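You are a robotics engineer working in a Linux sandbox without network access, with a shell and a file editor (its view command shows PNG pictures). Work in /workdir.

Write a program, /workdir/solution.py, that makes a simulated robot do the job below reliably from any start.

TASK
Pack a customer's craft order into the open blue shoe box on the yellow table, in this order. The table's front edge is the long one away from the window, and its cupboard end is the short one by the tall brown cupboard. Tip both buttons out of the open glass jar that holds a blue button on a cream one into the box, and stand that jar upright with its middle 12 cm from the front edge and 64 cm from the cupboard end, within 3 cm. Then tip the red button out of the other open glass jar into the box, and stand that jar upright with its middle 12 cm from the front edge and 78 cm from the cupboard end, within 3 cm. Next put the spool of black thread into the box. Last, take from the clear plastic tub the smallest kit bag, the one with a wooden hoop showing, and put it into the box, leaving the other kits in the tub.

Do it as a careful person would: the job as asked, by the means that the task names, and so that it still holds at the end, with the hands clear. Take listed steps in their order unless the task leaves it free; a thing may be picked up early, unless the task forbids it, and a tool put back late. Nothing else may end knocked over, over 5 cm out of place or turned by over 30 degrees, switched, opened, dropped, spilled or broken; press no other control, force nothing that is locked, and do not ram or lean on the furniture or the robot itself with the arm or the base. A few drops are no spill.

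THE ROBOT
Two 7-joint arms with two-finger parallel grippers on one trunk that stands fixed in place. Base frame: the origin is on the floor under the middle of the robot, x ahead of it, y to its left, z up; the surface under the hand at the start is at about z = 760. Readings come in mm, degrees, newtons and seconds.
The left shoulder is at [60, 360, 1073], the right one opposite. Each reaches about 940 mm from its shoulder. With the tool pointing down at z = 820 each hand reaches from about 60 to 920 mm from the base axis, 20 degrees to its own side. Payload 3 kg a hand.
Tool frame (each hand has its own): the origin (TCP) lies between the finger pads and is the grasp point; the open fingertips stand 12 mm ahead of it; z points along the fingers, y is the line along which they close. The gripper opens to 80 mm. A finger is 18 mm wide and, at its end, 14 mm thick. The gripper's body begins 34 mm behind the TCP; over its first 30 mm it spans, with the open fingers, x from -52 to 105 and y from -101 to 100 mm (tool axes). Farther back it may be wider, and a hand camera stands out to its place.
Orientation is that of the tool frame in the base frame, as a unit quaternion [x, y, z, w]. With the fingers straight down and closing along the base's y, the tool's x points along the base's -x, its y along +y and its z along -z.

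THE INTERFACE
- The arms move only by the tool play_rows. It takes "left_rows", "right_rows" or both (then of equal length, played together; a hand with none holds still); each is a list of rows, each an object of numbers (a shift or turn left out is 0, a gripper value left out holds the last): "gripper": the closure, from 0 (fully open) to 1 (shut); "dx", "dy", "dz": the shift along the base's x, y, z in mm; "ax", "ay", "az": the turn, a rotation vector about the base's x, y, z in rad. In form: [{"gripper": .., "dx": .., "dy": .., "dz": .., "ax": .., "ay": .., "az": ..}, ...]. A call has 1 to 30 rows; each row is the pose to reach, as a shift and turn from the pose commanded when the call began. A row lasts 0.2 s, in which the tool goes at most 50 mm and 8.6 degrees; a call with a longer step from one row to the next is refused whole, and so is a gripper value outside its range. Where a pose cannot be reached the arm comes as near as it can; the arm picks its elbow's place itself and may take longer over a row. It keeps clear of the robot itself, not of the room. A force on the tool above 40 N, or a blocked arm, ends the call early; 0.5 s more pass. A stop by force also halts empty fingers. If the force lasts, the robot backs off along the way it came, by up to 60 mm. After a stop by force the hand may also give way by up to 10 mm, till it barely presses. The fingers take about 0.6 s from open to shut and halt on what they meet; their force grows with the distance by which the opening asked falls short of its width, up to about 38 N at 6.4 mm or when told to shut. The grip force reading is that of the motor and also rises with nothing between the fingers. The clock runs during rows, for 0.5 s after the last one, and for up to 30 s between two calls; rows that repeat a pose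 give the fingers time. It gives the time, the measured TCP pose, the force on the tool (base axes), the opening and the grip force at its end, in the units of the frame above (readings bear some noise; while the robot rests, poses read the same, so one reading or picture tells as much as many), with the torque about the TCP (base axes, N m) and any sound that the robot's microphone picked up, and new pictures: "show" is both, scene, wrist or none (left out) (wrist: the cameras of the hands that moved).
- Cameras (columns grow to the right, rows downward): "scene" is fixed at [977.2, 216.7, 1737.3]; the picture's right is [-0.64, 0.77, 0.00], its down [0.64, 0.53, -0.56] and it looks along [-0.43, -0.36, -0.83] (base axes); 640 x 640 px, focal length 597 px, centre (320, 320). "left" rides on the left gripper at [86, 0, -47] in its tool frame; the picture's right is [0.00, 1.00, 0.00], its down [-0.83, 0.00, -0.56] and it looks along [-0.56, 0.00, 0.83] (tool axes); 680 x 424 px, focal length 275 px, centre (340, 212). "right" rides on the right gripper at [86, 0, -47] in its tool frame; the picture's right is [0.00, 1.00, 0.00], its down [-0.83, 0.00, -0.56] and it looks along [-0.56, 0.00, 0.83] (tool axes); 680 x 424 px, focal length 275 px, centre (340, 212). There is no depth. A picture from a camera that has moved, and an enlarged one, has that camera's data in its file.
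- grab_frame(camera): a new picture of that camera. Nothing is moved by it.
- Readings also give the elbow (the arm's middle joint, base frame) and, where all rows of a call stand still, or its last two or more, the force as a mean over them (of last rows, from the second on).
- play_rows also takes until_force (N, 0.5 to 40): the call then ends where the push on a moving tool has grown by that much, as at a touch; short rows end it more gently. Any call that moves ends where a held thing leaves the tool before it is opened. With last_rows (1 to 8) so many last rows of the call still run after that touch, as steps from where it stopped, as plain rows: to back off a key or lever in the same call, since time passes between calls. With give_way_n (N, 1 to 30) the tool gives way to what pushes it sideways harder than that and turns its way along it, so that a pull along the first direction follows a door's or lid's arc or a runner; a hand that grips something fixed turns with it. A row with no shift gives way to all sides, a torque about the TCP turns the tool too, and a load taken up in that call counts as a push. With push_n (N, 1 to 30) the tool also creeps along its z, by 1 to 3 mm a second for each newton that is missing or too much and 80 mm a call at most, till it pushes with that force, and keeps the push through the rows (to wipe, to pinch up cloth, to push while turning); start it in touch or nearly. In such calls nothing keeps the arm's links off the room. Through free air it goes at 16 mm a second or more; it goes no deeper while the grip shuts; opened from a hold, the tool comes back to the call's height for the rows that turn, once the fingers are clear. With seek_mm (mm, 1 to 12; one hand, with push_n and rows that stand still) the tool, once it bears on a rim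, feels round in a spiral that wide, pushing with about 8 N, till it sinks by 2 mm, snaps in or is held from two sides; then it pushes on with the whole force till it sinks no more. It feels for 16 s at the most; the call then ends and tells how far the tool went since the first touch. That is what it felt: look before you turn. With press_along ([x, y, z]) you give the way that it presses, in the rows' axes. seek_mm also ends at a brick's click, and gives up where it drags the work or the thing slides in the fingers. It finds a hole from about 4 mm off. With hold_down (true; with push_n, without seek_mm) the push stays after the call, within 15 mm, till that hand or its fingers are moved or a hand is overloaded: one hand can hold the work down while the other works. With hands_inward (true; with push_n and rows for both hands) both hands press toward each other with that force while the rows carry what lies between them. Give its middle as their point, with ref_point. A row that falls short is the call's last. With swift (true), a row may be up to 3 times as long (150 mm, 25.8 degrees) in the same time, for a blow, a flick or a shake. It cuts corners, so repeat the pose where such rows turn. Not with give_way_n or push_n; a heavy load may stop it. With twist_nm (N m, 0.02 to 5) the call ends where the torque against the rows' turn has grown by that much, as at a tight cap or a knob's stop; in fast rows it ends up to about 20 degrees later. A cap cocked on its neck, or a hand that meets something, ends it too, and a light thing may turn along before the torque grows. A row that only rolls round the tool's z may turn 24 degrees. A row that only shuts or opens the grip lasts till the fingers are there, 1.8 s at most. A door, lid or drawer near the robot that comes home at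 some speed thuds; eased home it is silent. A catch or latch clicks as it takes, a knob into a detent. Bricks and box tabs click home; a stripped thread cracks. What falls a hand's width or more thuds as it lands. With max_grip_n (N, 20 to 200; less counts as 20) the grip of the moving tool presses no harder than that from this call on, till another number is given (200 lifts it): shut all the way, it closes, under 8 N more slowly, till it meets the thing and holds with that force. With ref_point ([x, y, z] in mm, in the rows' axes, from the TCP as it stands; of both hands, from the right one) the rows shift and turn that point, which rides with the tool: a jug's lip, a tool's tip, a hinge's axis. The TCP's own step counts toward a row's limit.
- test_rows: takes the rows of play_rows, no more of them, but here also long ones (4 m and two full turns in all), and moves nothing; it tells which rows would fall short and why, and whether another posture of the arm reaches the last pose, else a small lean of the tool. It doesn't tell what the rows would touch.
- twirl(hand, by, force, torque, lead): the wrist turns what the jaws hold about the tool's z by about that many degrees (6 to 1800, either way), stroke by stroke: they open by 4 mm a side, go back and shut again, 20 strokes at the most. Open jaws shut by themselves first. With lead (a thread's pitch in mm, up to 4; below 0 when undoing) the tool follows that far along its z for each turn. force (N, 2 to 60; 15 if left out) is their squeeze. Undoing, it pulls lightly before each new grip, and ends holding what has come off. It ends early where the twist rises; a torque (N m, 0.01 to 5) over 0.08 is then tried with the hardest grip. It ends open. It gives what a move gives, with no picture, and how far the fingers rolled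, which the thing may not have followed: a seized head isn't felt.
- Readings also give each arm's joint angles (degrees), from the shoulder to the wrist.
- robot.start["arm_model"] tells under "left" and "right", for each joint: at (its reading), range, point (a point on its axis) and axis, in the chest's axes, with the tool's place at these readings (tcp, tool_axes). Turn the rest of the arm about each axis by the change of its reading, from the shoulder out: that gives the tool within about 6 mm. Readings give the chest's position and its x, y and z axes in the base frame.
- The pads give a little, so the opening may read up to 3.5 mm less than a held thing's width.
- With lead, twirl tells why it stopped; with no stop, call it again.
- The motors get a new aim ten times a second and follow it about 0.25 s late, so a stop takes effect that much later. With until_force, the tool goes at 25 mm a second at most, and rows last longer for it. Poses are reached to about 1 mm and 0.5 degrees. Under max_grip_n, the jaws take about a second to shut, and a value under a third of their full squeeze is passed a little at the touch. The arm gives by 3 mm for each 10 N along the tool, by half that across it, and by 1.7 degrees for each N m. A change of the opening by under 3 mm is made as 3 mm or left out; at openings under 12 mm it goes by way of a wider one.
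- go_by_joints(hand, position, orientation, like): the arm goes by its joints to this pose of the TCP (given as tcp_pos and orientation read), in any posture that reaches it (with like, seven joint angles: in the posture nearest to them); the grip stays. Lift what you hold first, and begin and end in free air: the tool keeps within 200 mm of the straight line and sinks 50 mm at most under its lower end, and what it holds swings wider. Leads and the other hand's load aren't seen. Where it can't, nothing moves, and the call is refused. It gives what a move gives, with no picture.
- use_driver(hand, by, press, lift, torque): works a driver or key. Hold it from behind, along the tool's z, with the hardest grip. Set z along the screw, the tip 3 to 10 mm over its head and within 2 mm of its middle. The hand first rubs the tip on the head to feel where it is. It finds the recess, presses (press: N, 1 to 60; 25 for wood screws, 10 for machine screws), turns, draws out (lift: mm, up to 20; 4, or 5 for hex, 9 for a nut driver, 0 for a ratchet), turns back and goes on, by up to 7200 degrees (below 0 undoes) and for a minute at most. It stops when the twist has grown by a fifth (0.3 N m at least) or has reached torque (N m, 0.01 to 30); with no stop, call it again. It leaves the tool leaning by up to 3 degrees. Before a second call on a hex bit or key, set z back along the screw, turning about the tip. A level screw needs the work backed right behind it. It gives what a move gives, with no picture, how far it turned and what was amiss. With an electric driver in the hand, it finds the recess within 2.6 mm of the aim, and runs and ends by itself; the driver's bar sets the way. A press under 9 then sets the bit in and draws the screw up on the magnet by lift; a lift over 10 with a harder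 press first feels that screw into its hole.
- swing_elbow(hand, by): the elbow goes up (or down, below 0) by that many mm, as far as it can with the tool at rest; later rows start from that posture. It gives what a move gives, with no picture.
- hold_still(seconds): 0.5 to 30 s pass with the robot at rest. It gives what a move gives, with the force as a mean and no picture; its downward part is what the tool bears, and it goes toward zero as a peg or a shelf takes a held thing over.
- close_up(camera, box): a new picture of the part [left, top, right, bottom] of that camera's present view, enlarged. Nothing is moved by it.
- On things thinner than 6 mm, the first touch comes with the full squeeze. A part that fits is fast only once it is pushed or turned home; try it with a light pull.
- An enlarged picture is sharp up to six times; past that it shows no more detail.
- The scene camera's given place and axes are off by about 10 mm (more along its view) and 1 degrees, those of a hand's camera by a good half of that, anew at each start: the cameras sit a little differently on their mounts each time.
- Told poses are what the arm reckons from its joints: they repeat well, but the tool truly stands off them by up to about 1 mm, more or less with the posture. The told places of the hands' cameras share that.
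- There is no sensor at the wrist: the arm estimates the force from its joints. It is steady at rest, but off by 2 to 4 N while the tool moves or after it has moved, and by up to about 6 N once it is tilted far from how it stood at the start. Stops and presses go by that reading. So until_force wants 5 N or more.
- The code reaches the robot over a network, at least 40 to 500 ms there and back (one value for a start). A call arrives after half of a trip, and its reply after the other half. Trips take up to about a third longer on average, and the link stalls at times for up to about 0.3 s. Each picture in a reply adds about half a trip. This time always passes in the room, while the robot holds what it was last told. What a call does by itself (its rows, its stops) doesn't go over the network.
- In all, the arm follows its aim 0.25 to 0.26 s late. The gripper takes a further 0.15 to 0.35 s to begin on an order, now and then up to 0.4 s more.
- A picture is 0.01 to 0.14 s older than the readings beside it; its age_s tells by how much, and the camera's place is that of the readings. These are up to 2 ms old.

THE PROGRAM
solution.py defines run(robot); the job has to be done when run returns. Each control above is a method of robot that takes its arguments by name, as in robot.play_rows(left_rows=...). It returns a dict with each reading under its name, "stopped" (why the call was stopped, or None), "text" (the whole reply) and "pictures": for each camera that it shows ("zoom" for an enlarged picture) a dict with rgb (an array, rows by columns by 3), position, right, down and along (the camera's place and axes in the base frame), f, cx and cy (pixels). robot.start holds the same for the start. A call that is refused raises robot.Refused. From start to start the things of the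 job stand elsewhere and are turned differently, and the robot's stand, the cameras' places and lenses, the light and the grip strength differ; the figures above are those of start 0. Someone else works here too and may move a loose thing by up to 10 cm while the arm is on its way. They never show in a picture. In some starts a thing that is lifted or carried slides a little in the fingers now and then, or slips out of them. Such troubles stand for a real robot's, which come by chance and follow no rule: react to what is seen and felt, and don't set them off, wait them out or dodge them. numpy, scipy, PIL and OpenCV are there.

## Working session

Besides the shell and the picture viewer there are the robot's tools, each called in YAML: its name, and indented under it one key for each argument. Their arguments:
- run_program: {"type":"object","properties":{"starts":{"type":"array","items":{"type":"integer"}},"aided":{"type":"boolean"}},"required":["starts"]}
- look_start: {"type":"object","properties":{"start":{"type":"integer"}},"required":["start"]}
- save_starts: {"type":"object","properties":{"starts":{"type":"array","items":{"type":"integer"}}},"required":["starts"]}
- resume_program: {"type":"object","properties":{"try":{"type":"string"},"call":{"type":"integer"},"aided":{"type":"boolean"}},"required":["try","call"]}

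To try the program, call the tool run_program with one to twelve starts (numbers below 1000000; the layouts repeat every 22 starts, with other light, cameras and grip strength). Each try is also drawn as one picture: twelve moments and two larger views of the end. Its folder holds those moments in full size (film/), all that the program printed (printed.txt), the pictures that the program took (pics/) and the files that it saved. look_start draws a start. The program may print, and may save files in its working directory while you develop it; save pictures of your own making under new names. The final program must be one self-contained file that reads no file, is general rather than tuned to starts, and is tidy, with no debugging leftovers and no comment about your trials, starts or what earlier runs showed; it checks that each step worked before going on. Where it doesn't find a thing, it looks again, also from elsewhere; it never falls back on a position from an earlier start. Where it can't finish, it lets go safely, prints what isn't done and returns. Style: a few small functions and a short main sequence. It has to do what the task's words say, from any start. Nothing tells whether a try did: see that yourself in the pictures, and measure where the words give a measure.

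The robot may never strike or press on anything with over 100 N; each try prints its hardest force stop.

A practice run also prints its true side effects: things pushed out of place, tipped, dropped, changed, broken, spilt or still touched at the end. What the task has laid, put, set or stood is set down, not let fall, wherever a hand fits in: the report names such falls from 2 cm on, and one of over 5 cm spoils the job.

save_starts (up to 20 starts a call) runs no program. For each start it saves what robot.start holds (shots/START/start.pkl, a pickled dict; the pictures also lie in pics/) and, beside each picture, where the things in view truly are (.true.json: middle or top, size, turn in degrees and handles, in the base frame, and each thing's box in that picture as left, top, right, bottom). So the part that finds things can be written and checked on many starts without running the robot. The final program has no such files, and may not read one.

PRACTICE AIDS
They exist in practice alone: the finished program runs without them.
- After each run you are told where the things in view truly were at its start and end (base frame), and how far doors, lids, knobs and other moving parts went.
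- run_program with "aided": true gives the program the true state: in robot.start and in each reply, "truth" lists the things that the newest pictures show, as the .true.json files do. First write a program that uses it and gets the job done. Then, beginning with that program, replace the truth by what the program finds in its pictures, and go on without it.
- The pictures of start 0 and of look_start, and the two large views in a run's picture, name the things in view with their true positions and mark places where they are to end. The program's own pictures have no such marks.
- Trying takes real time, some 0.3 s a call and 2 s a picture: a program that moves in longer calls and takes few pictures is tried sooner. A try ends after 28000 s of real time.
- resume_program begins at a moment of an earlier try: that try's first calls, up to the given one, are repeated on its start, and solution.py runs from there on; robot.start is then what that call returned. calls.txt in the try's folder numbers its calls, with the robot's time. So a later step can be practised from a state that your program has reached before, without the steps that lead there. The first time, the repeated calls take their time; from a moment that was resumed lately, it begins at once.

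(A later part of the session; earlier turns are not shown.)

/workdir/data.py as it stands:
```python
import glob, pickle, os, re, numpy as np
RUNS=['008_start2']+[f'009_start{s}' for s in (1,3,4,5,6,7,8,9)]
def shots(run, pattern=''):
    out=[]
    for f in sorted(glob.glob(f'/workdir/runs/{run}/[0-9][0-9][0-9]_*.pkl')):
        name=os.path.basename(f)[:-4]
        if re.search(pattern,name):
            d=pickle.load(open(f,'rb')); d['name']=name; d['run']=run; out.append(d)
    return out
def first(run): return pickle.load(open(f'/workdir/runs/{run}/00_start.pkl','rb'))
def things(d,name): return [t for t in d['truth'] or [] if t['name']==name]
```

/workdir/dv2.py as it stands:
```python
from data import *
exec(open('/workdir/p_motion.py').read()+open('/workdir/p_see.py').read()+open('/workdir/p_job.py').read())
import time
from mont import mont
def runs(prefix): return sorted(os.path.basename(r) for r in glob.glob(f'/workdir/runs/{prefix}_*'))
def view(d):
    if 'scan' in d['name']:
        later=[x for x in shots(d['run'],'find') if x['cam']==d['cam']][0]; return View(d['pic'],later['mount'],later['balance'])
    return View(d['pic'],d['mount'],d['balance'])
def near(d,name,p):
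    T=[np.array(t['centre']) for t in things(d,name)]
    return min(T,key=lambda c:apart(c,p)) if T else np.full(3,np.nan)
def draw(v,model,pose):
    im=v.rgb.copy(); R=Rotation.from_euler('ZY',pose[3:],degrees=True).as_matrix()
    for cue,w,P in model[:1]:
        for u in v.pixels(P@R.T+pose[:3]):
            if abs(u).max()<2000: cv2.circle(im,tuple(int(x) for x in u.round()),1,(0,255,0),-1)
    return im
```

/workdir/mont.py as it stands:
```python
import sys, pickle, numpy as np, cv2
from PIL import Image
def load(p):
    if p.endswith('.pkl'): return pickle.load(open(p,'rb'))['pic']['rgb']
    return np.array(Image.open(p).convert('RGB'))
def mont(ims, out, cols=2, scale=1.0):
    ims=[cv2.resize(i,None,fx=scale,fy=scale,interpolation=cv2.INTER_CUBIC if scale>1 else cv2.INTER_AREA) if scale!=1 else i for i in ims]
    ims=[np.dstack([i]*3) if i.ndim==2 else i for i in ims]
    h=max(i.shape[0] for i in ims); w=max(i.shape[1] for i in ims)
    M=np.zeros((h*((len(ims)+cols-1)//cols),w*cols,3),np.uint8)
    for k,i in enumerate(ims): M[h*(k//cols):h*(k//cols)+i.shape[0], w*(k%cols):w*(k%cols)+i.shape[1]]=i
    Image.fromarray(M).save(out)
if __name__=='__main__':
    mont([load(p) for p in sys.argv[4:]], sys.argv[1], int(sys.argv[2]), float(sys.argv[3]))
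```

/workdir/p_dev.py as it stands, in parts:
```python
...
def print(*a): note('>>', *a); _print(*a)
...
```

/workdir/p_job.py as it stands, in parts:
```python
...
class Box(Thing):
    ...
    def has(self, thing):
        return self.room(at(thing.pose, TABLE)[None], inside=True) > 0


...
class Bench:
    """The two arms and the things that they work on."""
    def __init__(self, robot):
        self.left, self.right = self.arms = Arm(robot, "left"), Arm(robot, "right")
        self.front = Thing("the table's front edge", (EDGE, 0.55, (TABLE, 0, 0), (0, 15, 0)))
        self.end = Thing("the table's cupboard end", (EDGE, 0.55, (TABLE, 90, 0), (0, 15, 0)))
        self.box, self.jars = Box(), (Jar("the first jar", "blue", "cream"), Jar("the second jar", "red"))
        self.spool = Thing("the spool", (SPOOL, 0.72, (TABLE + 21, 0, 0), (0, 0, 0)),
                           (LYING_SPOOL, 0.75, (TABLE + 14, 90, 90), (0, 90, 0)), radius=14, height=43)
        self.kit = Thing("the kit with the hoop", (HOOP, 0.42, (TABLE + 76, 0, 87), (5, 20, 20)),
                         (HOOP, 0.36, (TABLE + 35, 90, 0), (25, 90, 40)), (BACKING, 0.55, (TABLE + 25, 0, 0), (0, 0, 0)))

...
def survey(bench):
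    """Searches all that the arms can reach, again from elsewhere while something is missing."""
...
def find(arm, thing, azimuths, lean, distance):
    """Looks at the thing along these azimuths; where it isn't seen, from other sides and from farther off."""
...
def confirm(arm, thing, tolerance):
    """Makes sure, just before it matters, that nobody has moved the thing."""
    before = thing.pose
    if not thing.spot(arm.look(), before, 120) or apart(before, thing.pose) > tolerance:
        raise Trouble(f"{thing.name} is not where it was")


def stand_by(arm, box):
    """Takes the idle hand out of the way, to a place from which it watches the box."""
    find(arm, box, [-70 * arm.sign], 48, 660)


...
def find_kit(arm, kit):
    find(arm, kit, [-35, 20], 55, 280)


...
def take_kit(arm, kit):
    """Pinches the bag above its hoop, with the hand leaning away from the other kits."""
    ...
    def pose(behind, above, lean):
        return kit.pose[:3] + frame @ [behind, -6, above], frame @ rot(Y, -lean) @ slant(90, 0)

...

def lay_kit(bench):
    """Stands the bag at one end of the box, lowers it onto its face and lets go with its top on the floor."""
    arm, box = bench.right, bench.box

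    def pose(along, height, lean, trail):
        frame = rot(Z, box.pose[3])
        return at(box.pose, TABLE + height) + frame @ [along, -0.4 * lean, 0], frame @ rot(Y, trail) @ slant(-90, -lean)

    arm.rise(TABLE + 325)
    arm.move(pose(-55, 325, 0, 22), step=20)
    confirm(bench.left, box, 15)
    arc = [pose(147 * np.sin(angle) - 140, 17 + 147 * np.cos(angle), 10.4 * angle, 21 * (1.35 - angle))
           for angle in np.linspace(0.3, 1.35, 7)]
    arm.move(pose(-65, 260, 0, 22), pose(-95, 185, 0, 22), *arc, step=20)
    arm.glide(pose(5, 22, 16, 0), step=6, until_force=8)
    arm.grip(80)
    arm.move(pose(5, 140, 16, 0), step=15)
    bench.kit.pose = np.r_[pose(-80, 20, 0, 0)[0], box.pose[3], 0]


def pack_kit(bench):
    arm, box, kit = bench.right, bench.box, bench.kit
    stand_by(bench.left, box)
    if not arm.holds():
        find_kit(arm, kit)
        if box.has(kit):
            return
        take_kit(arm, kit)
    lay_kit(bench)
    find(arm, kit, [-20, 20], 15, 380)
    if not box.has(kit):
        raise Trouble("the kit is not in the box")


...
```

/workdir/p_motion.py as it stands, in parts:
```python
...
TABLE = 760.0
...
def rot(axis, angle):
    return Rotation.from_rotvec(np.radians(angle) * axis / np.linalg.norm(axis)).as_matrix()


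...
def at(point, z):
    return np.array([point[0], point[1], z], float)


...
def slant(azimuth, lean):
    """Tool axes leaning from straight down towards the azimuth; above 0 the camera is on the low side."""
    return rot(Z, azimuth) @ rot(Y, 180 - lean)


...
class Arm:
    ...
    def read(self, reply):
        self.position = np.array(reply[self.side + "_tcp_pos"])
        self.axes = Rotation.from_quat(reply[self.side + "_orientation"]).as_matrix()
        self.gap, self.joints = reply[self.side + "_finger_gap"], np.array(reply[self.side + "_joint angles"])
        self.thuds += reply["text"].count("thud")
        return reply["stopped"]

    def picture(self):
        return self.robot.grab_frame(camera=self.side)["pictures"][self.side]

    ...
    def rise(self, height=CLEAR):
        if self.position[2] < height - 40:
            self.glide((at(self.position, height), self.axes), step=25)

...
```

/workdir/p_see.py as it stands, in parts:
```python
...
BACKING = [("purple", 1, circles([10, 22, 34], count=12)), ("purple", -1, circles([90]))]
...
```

View /workdir/v/a.png

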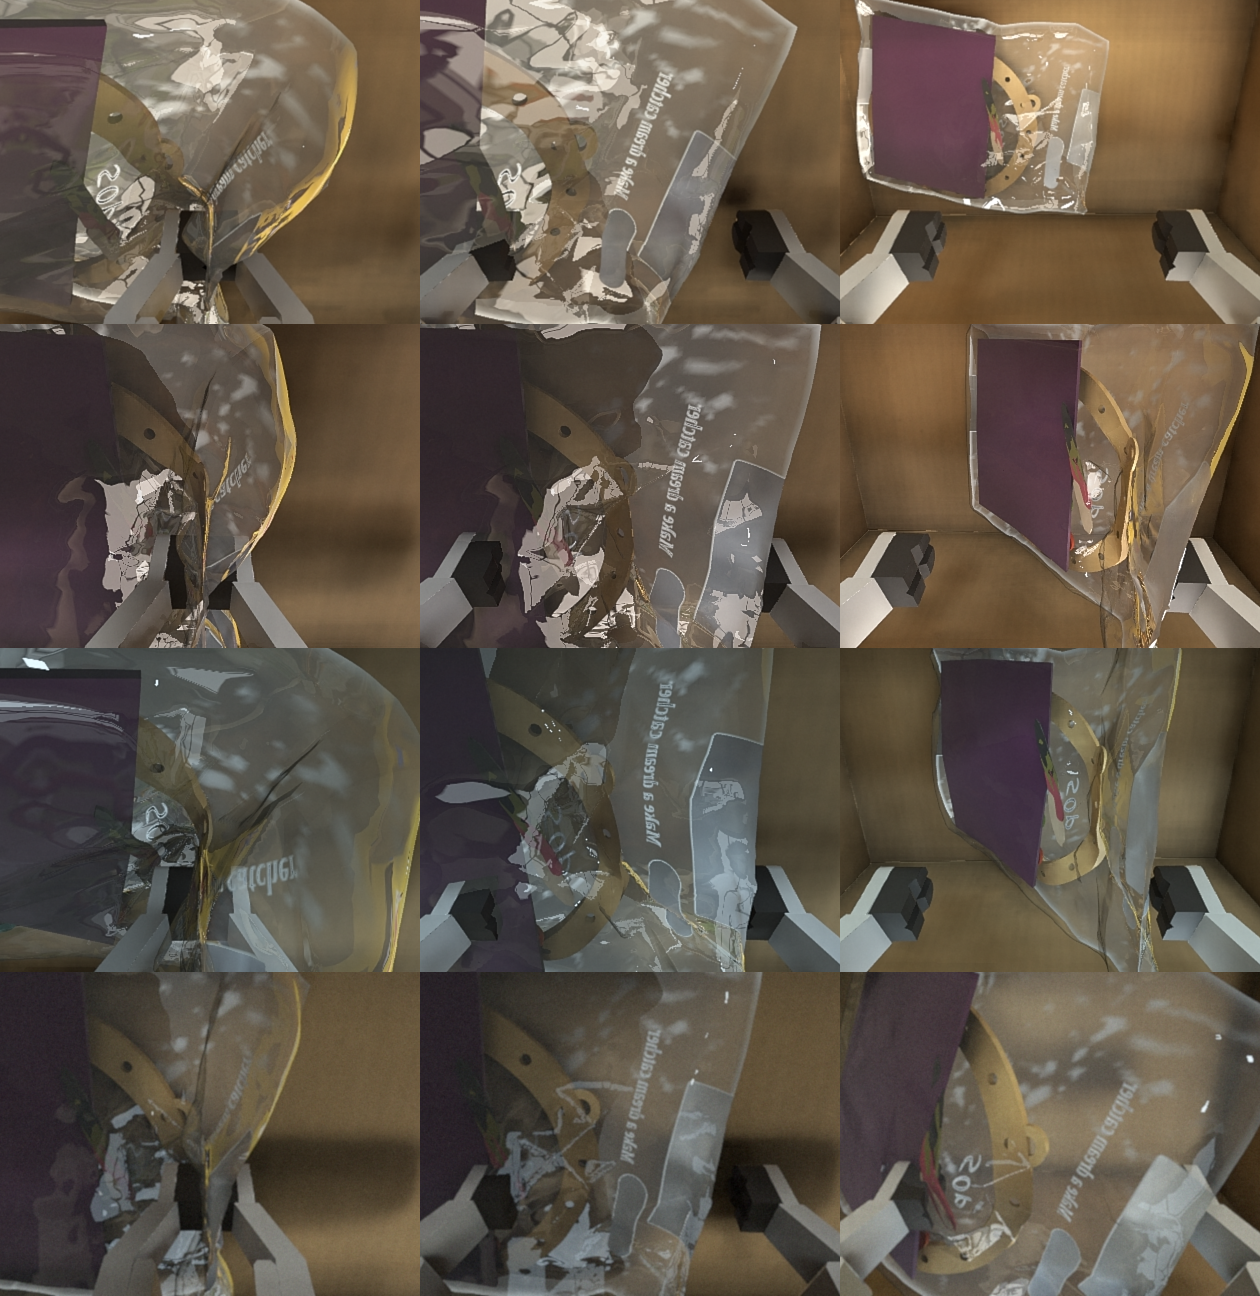

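```bash
cd /workdir && python - <<'EOF'
s=open('p_job.py').read()
a=s.index('    arc = [pose(147'); b=s.index('    bench.kit.pose = np.r_[pose(-80')
new='''    arc = [pose(147 * np.sin(angle) - 140, 17 + 147 * np.cos(angle), 10 * angle, 22 * (1.25 - angle))
           for angle in np.linspace(0.3, 1.25, 7)]
    arm.move(pose(-65, 260, 0, 22), pose(-95, 185, 0, 22), *arc, step=20)
    arm.grip(80)
    arm.move(pose(42, 63, 12.5, 0), pose(42, 63, 12.5, 0), pose(42, 140, 12.5, 0), step=10)
'''
s=s[:a]+new+s[b:]
s=s.replace('"""Stands the bag at one end of the box, lowers it onto its face and lets go with its top on the floor."""','"""Stands the bag at one end of the box, lowers it onto its face and draws the finger out from under its top."""')
s=s.replace('(BACKING, 0.55,','(BACKING, 0.7,')
open('p_job.py','w').write(s)
EOF
cat > e10.py <<'EOF'
def run(robot):
    bench = Bench(robot); survey(bench); arm, L = bench.right, bench.left
    try:
        stand_by(L, bench.box)
        find_kit(arm, bench.kit)
        take_kit(arm, bench.kit)
        grip, move = arm.grip, arm.move
        def move2(*way, **k): move(*way[:2], **k); arm.picture(); move(*way[2:], **k)
        def grip2(g): arm.picture(); grip(g); arm.picture(); arm.move = move2
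        arm.grip = grip2
        lay_kit(bench); arm.move = move; arm.picture()
        find(arm, bench.kit, [-20, 20], 15, 380); print(bench.box.has(bench.kit))
    except Trouble as e: print(e)
EOF
cat p_motion.py p_see.py p_job.py e10.py p_dev.py > solution.py
```

```text
(no output)
```

run_program:
  starts: [3,7,17,1,5,13,15,18]
  aided: true

```text
start 3: the program ran to its end; ended at 103 s after 52 calls; force stops 0; side effects: none; picture: runs/028_start3/film.png
truly, at the start (base frame, mm): tall jam jar middle [650.0, 120.0, 804.0], turned -90.0 degrees; shoe box middle [548.0, -211.0, 818.0], turned 90.0 degrees; coat button middle [650.0, 120.0, 771.0], turned -90.0 degrees; yellow table top [550.0, 320.0, 760.0], turned -90.0 degrees; tall jam jar middle [690.0, 250.0, 804.0], turned -90.0 degrees; coat button middle [690.0, 250.0, 766.0], turned -90.0 degrees; thread spool middle [712.0, 50.0, 781.0], turned 129.0 degrees; stock shoe box top [548.0, -211.0, 764.0], turned 90.0 degrees; dream catcher kit middle [759.0, -414.0, 860.0], turned -90.0 degrees
truly, at the end (base frame, mm): tall jam jar middle [650.0, 120.0, 804.0], turned -90.0 degrees; shoe box middle [550.0, -212.0, 818.0], turned 91.0 degrees; coat button middle [650.0, 120.0, 771.0], turned -90.0 degrees; coat button middle [650.0, 120.0, 766.0], turned -90.0 degrees; yellow table top [550.0, 320.0, 760.0], turned -90.0 degrees; tall jam jar middle [690.0, 250.0, 804.0], turned -90.0 degrees; coat button middle [690.0, 250.0, 766.0], turned -90.0 degrees; thread spool middle [712.0, 50.0, 781.0], turned 129.0 degrees; stock shoe box top [550.0, -212.0, 764.0], turned 91.0 degrees; dream catcher kit middle [581.0, -251.0, 797.0]; scratch art kit middle [784.0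, -418.0, 867.0], turned -91.0 degrees; colouring kit middle [813.0, -383.0, 891.0], turned -91.0 degrees; lolly stick kit middle [830.0, -420.0, 871.0], turned -89.0 degrees; clear plastic tub middle [783.0, -417.0, 809.0], turned -90.0 degrees; navy fabric pack middle [763.0, -168.0, 773.0], turned -85.0 degrees
True

start 7: the program ran to its end; ended at 108 s after 52 calls; force stops 0; side effects: none; picture: runs/028_start7/film.png
truly, at the start (base frame, mm): tall jam jar middle [600.0, 220.0, 804.0], turned -90.0 degrees; shoe box middle [490.0, -38.0, 818.0], turned 92.0 degrees; coat button middle [600.0, 220.0, 771.0], turned -90.0 degrees; yellow table top [500.0, 420.0, 760.0], turned -90.0 degrees; tall jam jar middle [640.0, 350.0, 804.0], turned -90.0 degrees; coat button middle [640.0, 350.0, 766.0], turned -90.0 degrees; thread spool middle [687.0, 171.0, 781.0], turned 102.0 degrees; stock shoe box top [490.0, -38.0, 764.0], turned 92.0 degrees; dream catcher kit middle [709.0, -314.0, 860.0], turned -90.0 degrees
truly, at the end (base frame, mm): tall jam jar middle [600.0, 220.0, 804.0], turned -90.0 degrees; shoe box middle [490.0, -38.0, 818.0], turned 92.0 degrees; coat button middle [600.0, 220.0, 771.0], turned -90.0 degrees; yellow table top [500.0, 420.0, 760.0], turned -90.0 degrees; tall jam jar middle [640.0, 350.0, 804.0], turned -90.0 degrees; coat button middle [640.0, 350.0, 766.0], turned -90.0 degrees; thread spool middle [687.0, 171.0, 781.0], turned 102.0 degrees; stock shoe box top [490.0, -38.0, 764.0], turned 92.0 degrees; dream catcher kit middle [498.0, -76.0, 774.0]; colouring kit middle [763.0, -283.0, 891.0], turned -91.0 degrees; scratch art kit middle [733.0, -318.0, 867.0], turned -91.0 degrees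; navy fabric pack middle [713.0, -68.0, 773.0], turned -85.0 degrees; lolly stick kit middle [780.0, -320.0, 871.0], turned -89.0 degrees; clear plastic tub middle [733.0, -317.0, 809.0], turned -90.0 degrees
truly, parts that move: left stock cupboard door turns from 0 (shut) to 92 (open) degrees: 0 at the start, 0 to 0 on the way, 0 at the end
True

start 17: the program ran to its end; ended at 110 s after 52 calls; force stops 0; side effects: none; picture: runs/028_start17/film.png
truly, at the start (base frame, mm): tall jam jar middle [650.0, 220.0, 804.0], turned -90.0 degrees; shoe box middle [530.0, -80.0, 818.0], turned -90.0 degrees; coat button middle [650.0, 220.0, 771.0], turned -90.0 degrees; yellow table top [550.0, 420.0, 760.0], turned -90.0 degrees; tall jam jar middle [690.0, 350.0, 804.0], turned -90.0 degrees; coat button middle [690.0, 350.0, 766.0], turned -90.0 degrees; thread spool middle [699.0, 51.0, 781.0], turned -148.0 degrees; stock shoe box top [530.0, -80.0, 764.0], turned -90.0 degrees; dream catcher kit middle [759.0, -314.0, 860.0], turned -90.0 degrees
truly, at the end (base frame, mm): tall jam jar middle [650.0, 220.0, 804.0], turned -90.0 degrees; shoe box middle [530.0, -80.0, 818.0], turned -90.0 degrees; coat button middle [650.0, 220.0, 771.0], turned -90.0 degrees; yellow table top [550.0, 420.0, 760.0], turned -90.0 degrees; tall jam jar middle [690.0, 350.0, 804.0], turned -90.0 degrees; coat button middle [690.0, 350.0, 766.0], turned -90.0 degrees; thread spool middle [699.0, 51.0, 781.0], turned -148.0 degrees; stock shoe box top [530.0, -80.0, 764.0], turned -90.0 degrees; dream catcher kit middle [549.0, -136.0, 785.0]; colouring kit middle [813.0, -283.0, 891.0], turned -91.0 degrees; scratch art kit middle [784.0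, -318.0, 867.0], turned -91.0 degrees; navy fabric pack middle [763.0, -68.0, 773.0], turned -85.0 degrees; lolly stick kit middle [830.0, -320.0, 871.0], turned -89.0 degrees; clear plastic tub middle [783.0, -316.0, 809.0], turned -90.0 degrees
truly, parts that move: left stock cupboard door turns from 0 (shut) to 92 (open) degrees: 0 at the start, 0 to 0 on the way, 0 at the end
True

start 1: the program ran to its end; ended at 108 s after 52 calls; force stops 0; side effects: none; picture: runs/028_start1/film.png
truly, at the start (base frame, mm): tall jam jar middle [600.0, 170.0, 804.0], turned -90.0 degrees; shoe box middle [480.0, -130.0, 818.0], turned -90.0 degrees; coat button middle [600.0, 170.0, 771.0], turned -90.0 degrees; yellow table top [500.0, 370.0, 760.0], turned -90.0 degrees; tall jam jar middle [640.0, 300.0, 804.0], turned -90.0 degrees; coat button middle [640.0, 300.0, 766.0], turned -90.0 degrees; thread spool middle [703.0, 111.0, 781.0], turned 113.0 degrees; stock shoe box top [480.0, -130.0, 764.0], turned -90.0 degrees; dream catcher kit middle [709.0, -364.0, 860.0], turned -90.0 degrees
truly, at the end (base frame, mm): tall jam jar middle [600.0, 170.0, 804.0], turned -90.0 degrees; shoe box middle [480.0, -130.0, 818.0], turned -90.0 degrees; coat button middle [600.0, 170.0, 771.0], turned -90.0 degrees; coat button middle [600.0, 170.0, 766.0], turned -90.0 degrees; yellow table top [500.0, 370.0, 760.0], turned -90.0 degrees; tall jam jar middle [640.0, 300.0, 804.0], turned -90.0 degrees; coat button middle [640.0, 300.0, 766.0], turned -90.0 degrees; thread spool middle [703.0, 111.0, 781.0], turned 113.0 degrees; stock shoe box top [480.0, -130.0, 764.0], turned -90.0 degrees; dream catcher kit middle [484.0, -170.0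, 774.0]; colouring kit middle [763.0, -333.0, 891.0], turned -91.0 degrees; scratch art kit middle [734.0, -368.0, 867.0], turned -91.0 degrees; navy fabric pack middle [713.0, -118.0, 773.0], turned -85.0 degrees; lolly stick kit middle [780.0, -370.0, 871.0], turned -89.0 degrees; clear plastic tub middle [733.0, -366.0, 809.0], turned -90.0 degrees
truly, parts that move: left stock cupboard door turns from 0 (shut) to 92 (open) degrees: 0 at the start, 0 to 0 on the way, 0 at the end
True

start 5: the program ran to its end; ended at 101 s after 52 calls; force stops 0; side effects: none; picture: runs/028_start5/film.png
truly, at the start (base frame, mm): tall jam jar middle [650.0, 120.0, 804.0], turned -90.0 degrees; shoe box middle [512.0, -284.0, 818.0], turned 91.0 degrees; coat button middle [650.0, 120.0, 771.0], turned -90.0 degrees; coat button middle [650.0, 120.0, 766.0], turned -90.0 degrees; yellow table top [550.0, 320.0, 760.0], turned -90.0 degrees; tall jam jar middle [690.0, 250.0, 804.0], turned -90.0 degrees; coat button middle [690.0, 250.0, 766.0], turned -90.0 degrees; thread spool middle [728.0, -45.0, 781.0], turned -46.0 degrees; stock shoe box top [512.0, -284.0, 764.0], turned 91.0 degrees; dream catcher kit middle [759.0, -414.0, 860.0], turned -90.0 degrees; colouring kit middle [813.0, -384.0, 891.0], turned -91.0 degrees; scratch art kit middle [783.0, -418.0, 867.0], turned -91.0 degrees; handwritten price card middle [959.0, -453.0, 1021.0], turned -90.0 degrees; lolly stick kit middle [829.0, -420.0, 871.0], turned -89.0 degrees
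truly, at the end (base frame, mm): tall jam jar middle [650.0, 120.0, 804.0], turned -90.0 degrees; shoe box middle [510.0, -285.0, 818.0], turned 91.0 degrees; coat button middle [650.0, 120.0, 771.0], turned -90.0 degrees; coat button middle [650.0, 120.0, 766.0], turned -90.0 degrees; yellow table top [550.0, 320.0, 760.0], turned -90.0 degrees; tall jam jar middle [690.0, 250.0, 804.0], turned -90.0 degrees; coat button middle [690.0, 250.0, 766.0], turned -90.0 degrees; thread spool middle [728.0, -45.0, 781.0], turned -46.0 degrees; stock shoe box top [510.0, -285.0, 764.0], turned 91.0 degrees; dream catcher kit middle [507.0, -318.0, 775.0]; scratch art kit middle [783.0, -418.0, 867.0], turned -91.0 degrees; colouring kit middle [813.0, -383.0, 891.0], turned -91.0 degrees; lolly stick kit middle [829.0, -420.0, 871.0], turned -89.0 degrees; clear plastic tub middle [783.0, -417.0, 809.0], turned -90.0 degrees
True

start 13: the program ran to its end; ended at 110 s after 52 calls; force stops 0; side effects: none; picture: runs/028_start13/film.png
truly, at the start (base frame, mm): tall jam jar middle [650.0, 170.0, 804.0], turned -90.0 degrees; shoe box middle [530.0, -130.0, 818.0], turned -90.0 degrees; coat button middle [650.0, 170.0, 771.0], turned -90.0 degrees; yellow table top [550.0, 370.0, 760.0], turned -90.0 degrees; tall jam jar middle [690.0, 300.0, 804.0], turned -90.0 degrees; coat button middle [690.0, 300.0, 766.0], turned -90.0 degrees; thread spool middle [773.0, 79.0, 781.0], turned -102.0 degrees; stock shoe box top [530.0, -130.0, 764.0], turned -90.0 degrees; dream catcher kit middle [759.0, -364.0, 860.0], turned -90.0 degrees; colouring kit middle [813.0, -334.0, 891.0], turned -91.0 degrees
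truly, at the end (base frame, mm): tall jam jar middle [650.0, 170.0, 804.0], turned -90.0 degrees; shoe box middle [530.0, -130.0, 818.0], turned -90.0 degrees; coat button middle [650.0, 170.0, 771.0], turned -90.0 degrees; coat button middle [650.0, 170.0, 766.0], turned -90.0 degrees; yellow table top [550.0, 370.0, 760.0], turned -90.0 degrees; tall jam jar middle [690.0, 300.0, 804.0], turned -90.0 degrees; coat button middle [690.0, 300.0, 766.0], turned -90.0 degrees; thread spool middle [773.0, 79.0, 781.0], turned -102.0 degrees; stock shoe box top [530.0, -130.0, 764.0], turned -90.0 degrees; dream catcher kit middle [527.0, -166.0, 774.0]; colouring kit middle [813.0, -333.0, 891.0], turned -91.0 degrees; scratch art kit middle [783.0, -368.0, 867.0], turned -91.0 degrees; navy fabric pack middle [763.0, -118.0, 773.0], turned -85.0 degrees; lolly stick kit middle [829.0, -370.0, 871.0], turned -89.0 degrees; clear plastic tub middle [783.0, -367.0, 809.0], turned -90.0 degrees
True

start 15: the program ran to its end; ended at 104 s after 52 calls; force stops 0; side effects: none; picture: runs/028_start15/film.png
truly, at the start (base frame, mm): tall jam jar middle [650.0, 220.0, 804.0], turned -90.0 degrees; shoe box middle [530.0, -80.0, 818.0], turned -90.0 degrees; coat button middle [650.0, 220.0, 771.0], turned -90.0 degrees; yellow table top [550.0, 420.0, 760.0], turned -90.0 degrees; tall jam jar middle [690.0, 350.0, 804.0], turned -90.0 degrees; coat button middle [690.0, 350.0, 766.0], turned -90.0 degrees; thread spool middle [766.0, 118.0, 781.0], turned -132.0 degrees; stock shoe box top [530.0, -80.0, 764.0], turned -90.0 degrees; dream catcher kit middle [759.0, -314.0, 860.0], turned -90.0 degrees
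truly, at the end (base frame, mm): tall jam jar middle [650.0, 220.0, 804.0], turned -90.0 degrees; shoe box middle [530.0, -80.0, 818.0], turned -90.0 degrees; coat button middle [650.0, 220.0, 771.0], turned -90.0 degrees; yellow table top [550.0, 420.0, 760.0], turned -90.0 degrees; tall jam jar middle [690.0, 350.0, 804.0], turned -90.0 degrees; coat button middle [690.0, 350.0, 766.0], turned -90.0 degrees; thread spool middle [766.0, 118.0, 781.0], turned -132.0 degrees; stock shoe box top [530.0, -80.0, 764.0], turned -90.0 degrees; dream catcher kit middle [539.0, -114.0, 775.0]; colouring kit middle [813.0, -283.0, 891.0], turned -91.0 degrees; scratch art kit middle [784.0, -318.0, 867.0], turned -91.0 degrees; navy fabric pack middle [763.0, -68.0, 773.0], turned -85.0 degrees; lolly stick kit middle [830.0, -320.0, 871.0], turned -89.0 degrees; clear plastic tub middle [783.0, -317.0, 809.0], turned -90.0 degrees
truly, parts that move: left stock cupboard door turns from 0 (shut) to 92 (open) degrees: 0 at the start, 0 to 0 on the way, 0 at the end
True

start 18: the program ran to its end; ended at 114 s after 52 calls; force stops 0; side effects: none; picture: runs/028_start18/film.png
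truly, at the start (base frame, mm): tall jam jar middle [700.0, 220.0, 804.0], turned -90.0 degrees; shoe box middle [580.0, -80.0, 818.0], turned -90.0 degrees; coat button middle [700.0, 220.0, 771.0], turned -90.0 degrees; coat button middle [700.0, 220.0, 766.0], turned -90.0 degrees; yellow table top [600.0, 420.0, 760.0], turned -90.0 degrees; tall jam jar middle [740.0, 350.0, 804.0], turned -90.0 degrees; coat button middle [740.0, 350.0, 766.0], turned -90.0 degrees; thread spool middle [741.0, 51.0, 781.0], turned -22.0 degrees; stock shoe box top [580.0, -80.0, 764.0], turned -90.0 degrees; dream catcher kit middle [809.0, -314.0, 860.0], turned -90.0 degrees; colouring kit middle [863.0, -284.0, 891.0], turned -91.0 degrees; scratch art kit middle [834.0, -318.0, 867.0], turned -91.0 degrees; lolly stick kit middle [879.0, -320.0, 871.0], turned -89.0 degrees; handwritten price card middle [1009.0, -353.0, 1021.0], turned -90.0 degrees
truly, at the end (base frame, mm): tall jam jar middle [700.0, 220.0, 804.0], turned -90.0 degrees; shoe box middle [580.0, -80.0, 818.0], turned -90.0 degrees; coat button middle [700.0, 220.0, 771.0], turned -90.0 degrees; yellow table top [600.0, 420.0, 760.0], turned -90.0 degrees; tall jam jar middle [740.0, 350.0, 804.0], turned -90.0 degrees; coat button middle [740.0, 350.0, 766.0], turned -90.0 degrees; thread spool middle [741.0, 51.0, 781.0], turned -22.0 degrees; stock shoe box top [580.0, -80.0, 764.0], turned -90.0 degrees; dream catcher kit middle [577.0, -115.0, 774.0]; colouring kit middle [863.0, -283.0, 891.0], turned -91.0 degrees; scratch art kit middle [833.0, -318.0, 867.0], turned -91.0 degrees; navy fabric pack middle [813.0, -68.0, 773.0], turned -85.0 degrees; lolly stick kit middle [880.0, -320.0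, 871.0], turned -89.0 degrees; clear plastic tub middle [833.0, -317.0, 809.0], turned -90.0 degrees
True
```

```bash
cd /workdir && for s in 3 7 17 1 5 13 15 18; do echo == $s $(sed -n '/run-take_kit/,$p' runs/028_start$s/log.txt | grep -o 'kit\[[^]]*\]\|gap=[0-3]\.[0-9]' | tr '\n' ' '); done; cat > t7.py <<'EOF'
from dv2 import *
import sys
ims=[]
for r in sys.argv[1:]:
    S=shots(r,'grip2|move2|run-run')
    c=(slice(0,424),slice(60,620))
    ims+=[d['pic']['rgb'][c] for d in S[:4]]
mont(ims,'v/a.png',4,0.6)
EOF
python t7.py 028_start3 028_start17 028_start7 028_start5 028_start15
```

```text
== 3 gap=1.8 gap=1.8 gap=1.8 kit[553,-274,1017] gap=1.8 kit[579,-252,821] kit[582,-255,799] kit[581,-251,797]
== 7 gap=1.8 gap=2.2 gap=1.8 kit[497,-105,1016] gap=2.2 kit[499,-87,792] kit[498,-76,774]
== 17 gap=1.8 gap=1.6 gap=1.8 kit[537,-152,1022] gap=1.8 kit[549,-123,813] kit[549,-137,787] kit[549,-136,785]
== 1 gap=1.8 gap=1.8 gap=1.6 kit[492,-196,1019] gap=1.8 kit[482,-179,791] kit[484,-170,774]
== 5 gap=1.8 gap=1.8 gap=1.8 kit[515,-354,1018] gap=1.8 kit[505,-329,800] kit[506,-317,777] kit[507,-318,775]
== 13 gap=1.7 gap=1.6 gap=1.6 kit[531,-202,1024] gap=1.6 kit[523,-175,793] kit[527,-166,774]
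== 15 gap=1.9 gap=1.9 gap=1.9 kit[540,-144,1025] gap=1.9 kit[542,-124,797] kit[539,-114,776] kit[539,-114,775]
== 18 gap=1.6 gap=1.6 gap=1.6 kit[579,-147,1017] gap=1.6 kit[577,-126,793] kit[577,-115,774]
```

View /workdir/v/a.png

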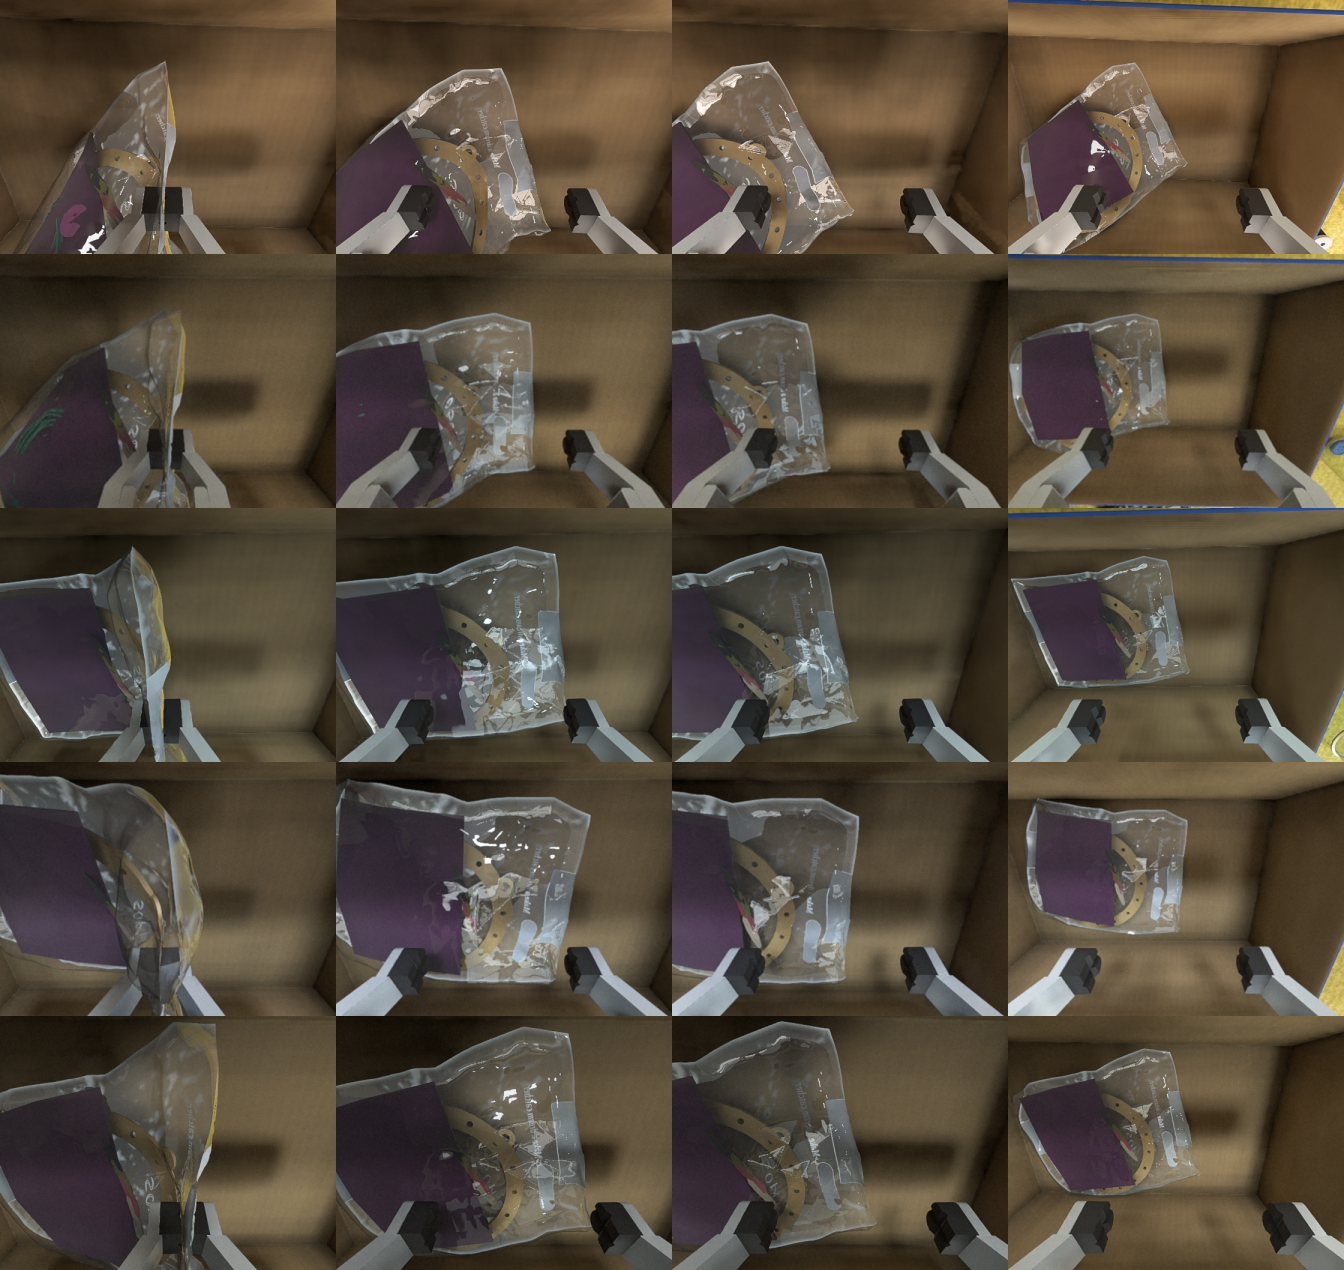

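```bash
cd /workdir && python - <<'EOF'
s=open('p_job.py').read()
a=s.index('def lay_kit(bench):'); b=s.index('def pack_kit')
new='''def lay_kit(bench):
    """Lowers the bag into the box edge on, lays it on its face and draws the finger out from under its top."""
    arm, box = bench.right, bench.box

    def pose(along, height, lean=0, trail=0, twist=0):
        position = at(box.pose, TABLE + height) + rot(Z, box.pose[3]) @ [along, -0.4 * lean, 0]
        return position, rot(Z, box.pose[3] + twist) @ rot(Y, trail) @ slant(-90, -lean)

    arm.rise(TABLE + 325)
    arm.move(pose(-45, 325, twist=55), step=20)
    confirm(bench.left, box, 15)
    arc = [pose(147 * np.sin(angle) - 140, 17 + 147 * np.cos(angle), 10 * angle, 22 * (1.25 - angle))
           for angle in np.linspace(0.3, 1.25, 7)]
    arm.move(pose(-45, 200, twist=55), pose(-70, 200, trail=22), pose(-95, 185, trail=22), *arc, step=20)
    arm.grip(80)
    arm.move(pose(42, 63, 12.5), pose(42, 63, 12.5), pose(42, 140, 12.5), step=10)
    bench.kit.pose = np.r_[pose(-80, 20)[0], box.pose[3], 0]


'''
s=s[:a]+new+s[b:]
open('p_job.py','w').write(s)
EOF
cat > e10.py <<'EOF'
def run(robot):
    bench = Bench(robot); survey(bench); arm, L = bench.right, bench.left
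    try:
        stand_by(L, bench.box)
        find_kit(arm, bench.kit)
        take_kit(arm, bench.kit)
        move = arm.move
        def move2(*way, **k):
            if len(way) < 8: return move(*way, **k)
            for part in (way[:1], way[1:2], way[2:4], way[4:]): move(*part, **k); arm.picture()
        arm.move = move2
        lay_kit(bench); arm.picture()
    except Trouble as e: print(e)
EOF
cat p_motion.py p_see.py p_job.py e10.py p_dev.py > solution.py
```

```text
(no output)
```

run_program:
  starts: [3,17,2,11,14,16]
  aided: true

```text
start 3: the program ran to its end; ended at 86 s after 39 calls; force stops 0; side effects: kit dream catcher is still touched; picture: runs/029_start3/film.png
truly, at the start (base frame, mm): tall jam jar middle [650.0, 120.0, 804.0], turned -90.0 degrees; shoe box middle [548.0, -211.0, 818.0], turned 90.0 degrees; coat button middle [650.0, 120.0, 771.0], turned -90.0 degrees; yellow table top [550.0, 320.0, 760.0], turned -90.0 degrees; tall jam jar middle [690.0, 250.0, 804.0], turned -90.0 degrees; coat button middle [690.0, 250.0, 766.0], turned -90.0 degrees; thread spool middle [712.0, 50.0, 781.0], turned 129.0 degrees; stock shoe box top [548.0, -211.0, 764.0], turned 90.0 degrees; dream catcher kit middle [759.0, -414.0, 860.0], turned -90.0 degrees
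truly, at the end (base frame, mm): tall jam jar middle [650.0, 120.0, 804.0], turned -90.0 degrees; shoe box middle [548.0, -211.0, 818.0], turned 90.0 degrees; coat button middle [650.0, 120.0, 771.0], turned -90.0 degrees; yellow table top [550.0, 320.0, 760.0], turned -90.0 degrees; tall jam jar middle [690.0, 250.0, 804.0], turned -90.0 degrees; coat button middle [690.0, 250.0, 766.0], turned -90.0 degrees; thread spool middle [712.0, 50.0, 781.0], turned 129.0 degrees; stock shoe box top [548.0, -211.0, 764.0], turned 90.0 degrees; dream catcher kit middle [546.0, -251.0, 1019.0]; colouring kit middle [813.0, -383.0, 891.0], turned -91.0 degrees; scratch art kit middle [784.0, -418.0, 867.0], turned -91.0 degrees; navy fabric pack middle [763.0, -168.0, 773.0], turned -85.0 degrees; lolly stick kit middle [830.0, -420.0, 871.0], turned -89.0 degrees; clear plastic tub middle [783.0, -417.0, 809.0], turned -90.0 degrees
the box is not where it was

start 17: the program ran to its end; ended at 108 s after 50 calls; force stops 0; side effects: none; picture: runs/029_start17/film.png
truly, at the start (base frame, mm): tall jam jar middle [650.0, 220.0, 804.0], turned -90.0 degrees; shoe box middle [530.0, -80.0, 818.0], turned -90.0 degrees; coat button middle [650.0, 220.0, 771.0], turned -90.0 degrees; yellow table top [550.0, 420.0, 760.0], turned -90.0 degrees; tall jam jar middle [690.0, 350.0, 804.0], turned -90.0 degrees; coat button middle [690.0, 350.0, 766.0], turned -90.0 degrees; thread spool middle [699.0, 51.0, 781.0], turned -148.0 degrees; stock shoe box top [530.0, -80.0, 764.0], turned -90.0 degrees; dream catcher kit middle [759.0, -314.0, 860.0], turned -90.0 degrees
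truly, at the end (base frame, mm): tall jam jar middle [650.0, 220.0, 804.0], turned -90.0 degrees; shoe box middle [530.0, -80.0, 818.0], turned -90.0 degrees; coat button middle [650.0, 220.0, 771.0], turned -90.0 degrees; coat button middle [650.0, 220.0, 766.0], turned -90.0 degrees; yellow table top [550.0, 420.0, 760.0], turned -90.0 degrees; tall jam jar middle [690.0, 350.0, 804.0], turned -90.0 degrees; coat button middle [690.0, 350.0, 766.0], turned -90.0 degrees; thread spool middle [699.0, 51.0, 781.0], turned -148.0 degrees; stock shoe box top [530.0, -80.0, 764.0], turned -90.0 degrees; dream catcher kit middle [539.0, -109.0, 774.0]; navy fabric pack middle [763.0, -68.0, 773.0], turned -85.0 degrees; colouring kit middle [813.0, -283.0, 891.0], turned -91.0 degrees; red fabric pack middle [875.0, -135.0, 766.0], turned -72.0 degrees; scratch art kit middle [784.0, -318.0, 867.0], turned -91.0 degrees; clear plastic tub middle [783.0, -316.0, 809.0], turned -90.0 degrees; olive fabric pack middle [915.0, 17.0, 766.0], turned -68.0 degrees
truly, parts that move: left stock cupboard door turns from 0 (shut) to 92 (open) degrees: 0 at the start, 0 to 0 on the way, 0 at the end

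start 2: the program ran to its end; ended at 105 s after 50 calls; force stops 0; side effects: none; picture: runs/029_start2/film.png
truly, at the start (base frame, mm): tall jam jar middle [700.0, 170.0, 804.0], turned -90.0 degrees; shoe box middle [591.0, -74.0, 818.0], turned 86.0 degrees; coat button middle [700.0, 170.0, 771.0], turned -90.0 degrees; yellow table top [600.0, 370.0, 760.0], turned -90.0 degrees; tall jam jar middle [740.0, 300.0, 804.0], turned -90.0 degrees; coat button middle [740.0, 300.0, 766.0], turned -90.0 degrees; thread spool middle [797.0, 128.0, 781.0], turned -27.0 degrees; stock shoe box top [591.0, -74.0, 764.0], turned 86.0 degrees; dream catcher kit middle [809.0, -364.0, 860.0], turned -90.0 degrees
truly, at the end (base frame, mm): tall jam jar middle [700.0, 170.0, 804.0], turned -90.0 degrees; shoe box middle [591.0, -74.0, 818.0], turned 86.0 degrees; coat button middle [700.0, 170.0, 771.0], turned -90.0 degrees; yellow table top [600.0, 370.0, 760.0], turned -90.0 degrees; tall jam jar middle [740.0, 300.0, 804.0], turned -90.0 degrees; coat button middle [740.0, 300.0, 766.0], turned -90.0 degrees; thread spool middle [797.0, 128.0, 781.0], turned -27.0 degrees; stock shoe box top [591.0, -74.0, 764.0], turned 86.0 degrees; dream catcher kit middle [596.0, -102.0, 774.0]; navy fabric pack middle [813.0, -118.0, 773.0], turned -85.0 degrees; pink sewing kit middle [927.0, 104.0, 764.0], turned -90.0 degrees; red fabric pack middle [925.0, -185.0, 766.0], turned -72.0 degrees; olive fabric pack middle [965.0, -34.0, 766.0], turned -68.0 degrees; colouring kit middle [863.0, -333.0, 891.0], turned -91.0 degrees; scratch art kit middle [833.0, -368.0, 867.0], turned -91.0 degrees; clear plastic tub middle [833.0, -367.0, 809.0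], turned -90.0 degrees

start 11: the program ran to its end; ended at 110 s after 50 calls; force stops 0; side effects: dream catcher kit was let fall 2 cm into its place; picture: runs/029_start11/film.png
truly, at the start (base frame, mm): tall jam jar middle [650.0, 220.0, 804.0], turned -90.0 degrees; shoe box middle [510.0, -88.0, 818.0], turned -113.0 degrees; coat button middle [650.0, 220.0, 771.0], turned -90.0 degrees; yellow table top [550.0, 420.0, 760.0], turned -90.0 degrees; tall jam jar middle [690.0, 350.0, 804.0], turned -90.0 degrees; coat button middle [690.0, 350.0, 766.0], turned -90.0 degrees; thread spool middle [758.0, 154.0, 781.0], turned -95.0 degrees; stock shoe box top [510.0, -88.0, 764.0], turned -113.0 degrees; dream catcher kit middle [759.0, -314.0, 860.0], turned -90.0 degrees
truly, at the end (base frame, mm): tall jam jar middle [650.0, 220.0, 804.0], turned -90.0 degrees; shoe box middle [496.0, -89.0, 818.0], turned -118.0 degrees; coat button middle [650.0, 220.0, 771.0], turned -90.0 degrees; yellow table top [550.0, 420.0, 760.0], turned -90.0 degrees; tall jam jar middle [690.0, 350.0, 804.0], turned -90.0 degrees; coat button middle [690.0, 350.0, 766.0], turned -90.0 degrees; thread spool middle [758.0, 154.0, 781.0], turned -95.0 degrees; stock shoe box top [496.0, -89.0, 764.0], turned -118.0 degrees; dream catcher kit middle [486.0, -100.0, 775.0]; navy fabric pack middle [763.0, -68.0, 773.0], turned -85.0 degrees; colouring kit middle [813.0, -283.0, 891.0], turned -91.0 degrees; scratch art kit middle [784.0, -318.0, 867.0], turned -91.0 degrees; red fabric pack middle [875.0, -135.0, 766.0], turned -72.0 degrees; clear plastic tub middle [783.0, -317.0, 809.0], turned -90.0 degrees; lolly stick kit middle [830.0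, -320.0, 871.0], turned -89.0 degrees; olive fabric pack middle [915.0, 17.0, 766.0], turned -68.0 degrees
truly, parts that move: left stock cupboard door turns from 0 (shut) to 92 (open) degrees: 0 at the start, 0 to 0 on the way, 0 at the end

start 14: the program ran to its end; ended at 103 s after 50 calls; force stops 0; side effects: none; picture: runs/029_start14/film.png
truly, at the start (base frame, mm): tall jam jar middle [650.0, 220.0, 804.0], turned -90.0 degrees; shoe box middle [530.0, -80.0, 818.0], turned -90.0 degrees; coat button middle [650.0, 220.0, 771.0], turned -90.0 degrees; coat button middle [650.0, 220.0, 766.0], turned -90.0 degrees; yellow table top [550.0, 420.0, 760.0], turned -90.0 degrees; tall jam jar middle [690.0, 350.0, 804.0], turned -90.0 degrees; coat button middle [690.0, 350.0, 766.0], turned -90.0 degrees; thread spool middle [711.0, 78.0, 781.0], turned -134.0 degrees; stock shoe box top [530.0, -80.0, 764.0], turned -90.0 degrees; dream catcher kit middle [759.0, -314.0, 860.0], turned -90.0 degrees; colouring kit middle [813.0, -284.0, 891.0], turned -91.0 degrees; scratch art kit middle [784.0, -318.0, 867.0], turned -91.0 degrees; lolly stick kit middle [829.0, -320.0, 871.0], turned -89.0 degrees; handwritten price card middle [959.0, -353.0, 1021.0], turned -90.0 degrees; navy fabric pack middle [763.0, -68.0, 773.0], turned -85.0 degrees; clear plastic tub middle [783.0, -317.0, 809.0], turned -90.0 degrees
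truly, at the end (base frame, mm): tall jam jar middle [650.0, 220.0, 804.0], turned -90.0 degrees; shoe box middle [530.0, -80.0, 818.0], turned -90.0 degrees; coat button middle [650.0, 220.0, 771.0], turned -90.0 degrees; yellow table top [550.0, 420.0, 760.0], turned -90.0 degrees; tall jam jar middle [690.0, 350.0, 804.0], turned -90.0 degrees; coat button middle [690.0, 350.0, 766.0], turned -90.0 degrees; thread spool middle [711.0, 78.0, 781.0], turned -134.0 degrees; stock shoe box top [530.0, -80.0, 764.0], turned -90.0 degrees; dream catcher kit middle [537.0, -120.0, 774.0]; navy fabric pack middle [763.0, -68.0, 773.0], turned -85.0 degrees; colouring kit middle [813.0, -283.0, 891.0], turned -91.0 degrees; scratch art kit middle [783.0, -318.0, 867.0], turned -91.0 degrees; red fabric pack middle [875.0, -135.0, 766.0], turned -72.0 degrees; clear plastic tub middle [783.0, -317.0, 809.0], turned -90.0 degrees; olive fabric pack middle [915.0, 16.0, 766.0], turned -68.0 degrees; lolly stick kit middle [830.0, -320.0, 871.0], turned -89.0 degrees
truly, parts that move: left stock cupboard door turns from 0 (shut) to 92 (open) degrees: 0 at the start, 0 to 0 on the way, 0 at the end

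start 16: the program ran to its end; ended at 109 s after 50 calls; force stops 0; side effects: none; picture: runs/029_start16/film.png
truly, at the start (base frame, mm): tall jam jar middle [650.0, 170.0, 804.0], turned -90.0 degrees; shoe box middle [530.0, -130.0, 818.0], turned -90.0 degrees; coat button middle [650.0, 170.0, 771.0], turned -90.0 degrees; yellow table top [550.0, 370.0, 760.0], turned -90.0 degrees; tall jam jar middle [690.0, 300.0, 804.0], turned -90.0 degrees; coat button middle [690.0, 300.0, 766.0], turned -90.0 degrees; thread spool middle [703.0, 10.0, 781.0], turned 47.0 degrees; stock shoe box top [530.0, -130.0, 764.0], turned -90.0 degrees; dream catcher kit middle [759.0, -364.0, 860.0], turned -90.0 degrees
truly, at the end (base frame, mm): tall jam jar middle [650.0, 170.0, 804.0], turned -90.0 degrees; shoe box middle [530.0, -130.0, 818.0], turned -90.0 degrees; coat button middle [650.0, 170.0, 771.0], turned -90.0 degrees; yellow table top [550.0, 370.0, 760.0], turned -90.0 degrees; tall jam jar middle [690.0, 300.0, 804.0], turned -90.0 degrees; coat button middle [690.0, 300.0, 766.0], turned -90.0 degrees; thread spool middle [703.0, 10.0, 781.0], turned 47.0 degrees; stock shoe box top [530.0, -130.0, 764.0], turned -90.0 degrees; dream catcher kit middle [522.0, -170.0, 774.0]; navy fabric pack middle [763.0, -118.0, 773.0], turned -85.0 degrees; colouring kit middle [813.0, -333.0, 891.0], turned -91.0 degrees; red fabric pack middle [875.0, -185.0, 766.0], turned -72.0 degrees; scratch art kit middle [783.0, -368.0, 867.0], turned -91.0 degrees; clear plastic tub middle [783.0, -367.0, 809.0], turned -90.0 degrees; olive fabric pack middle [915.0, -34.0, 766.0], turned -68.0 degrees; lolly stick kit middle [830.0, -370.0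, 871.0], turned -89.0 degrees
```

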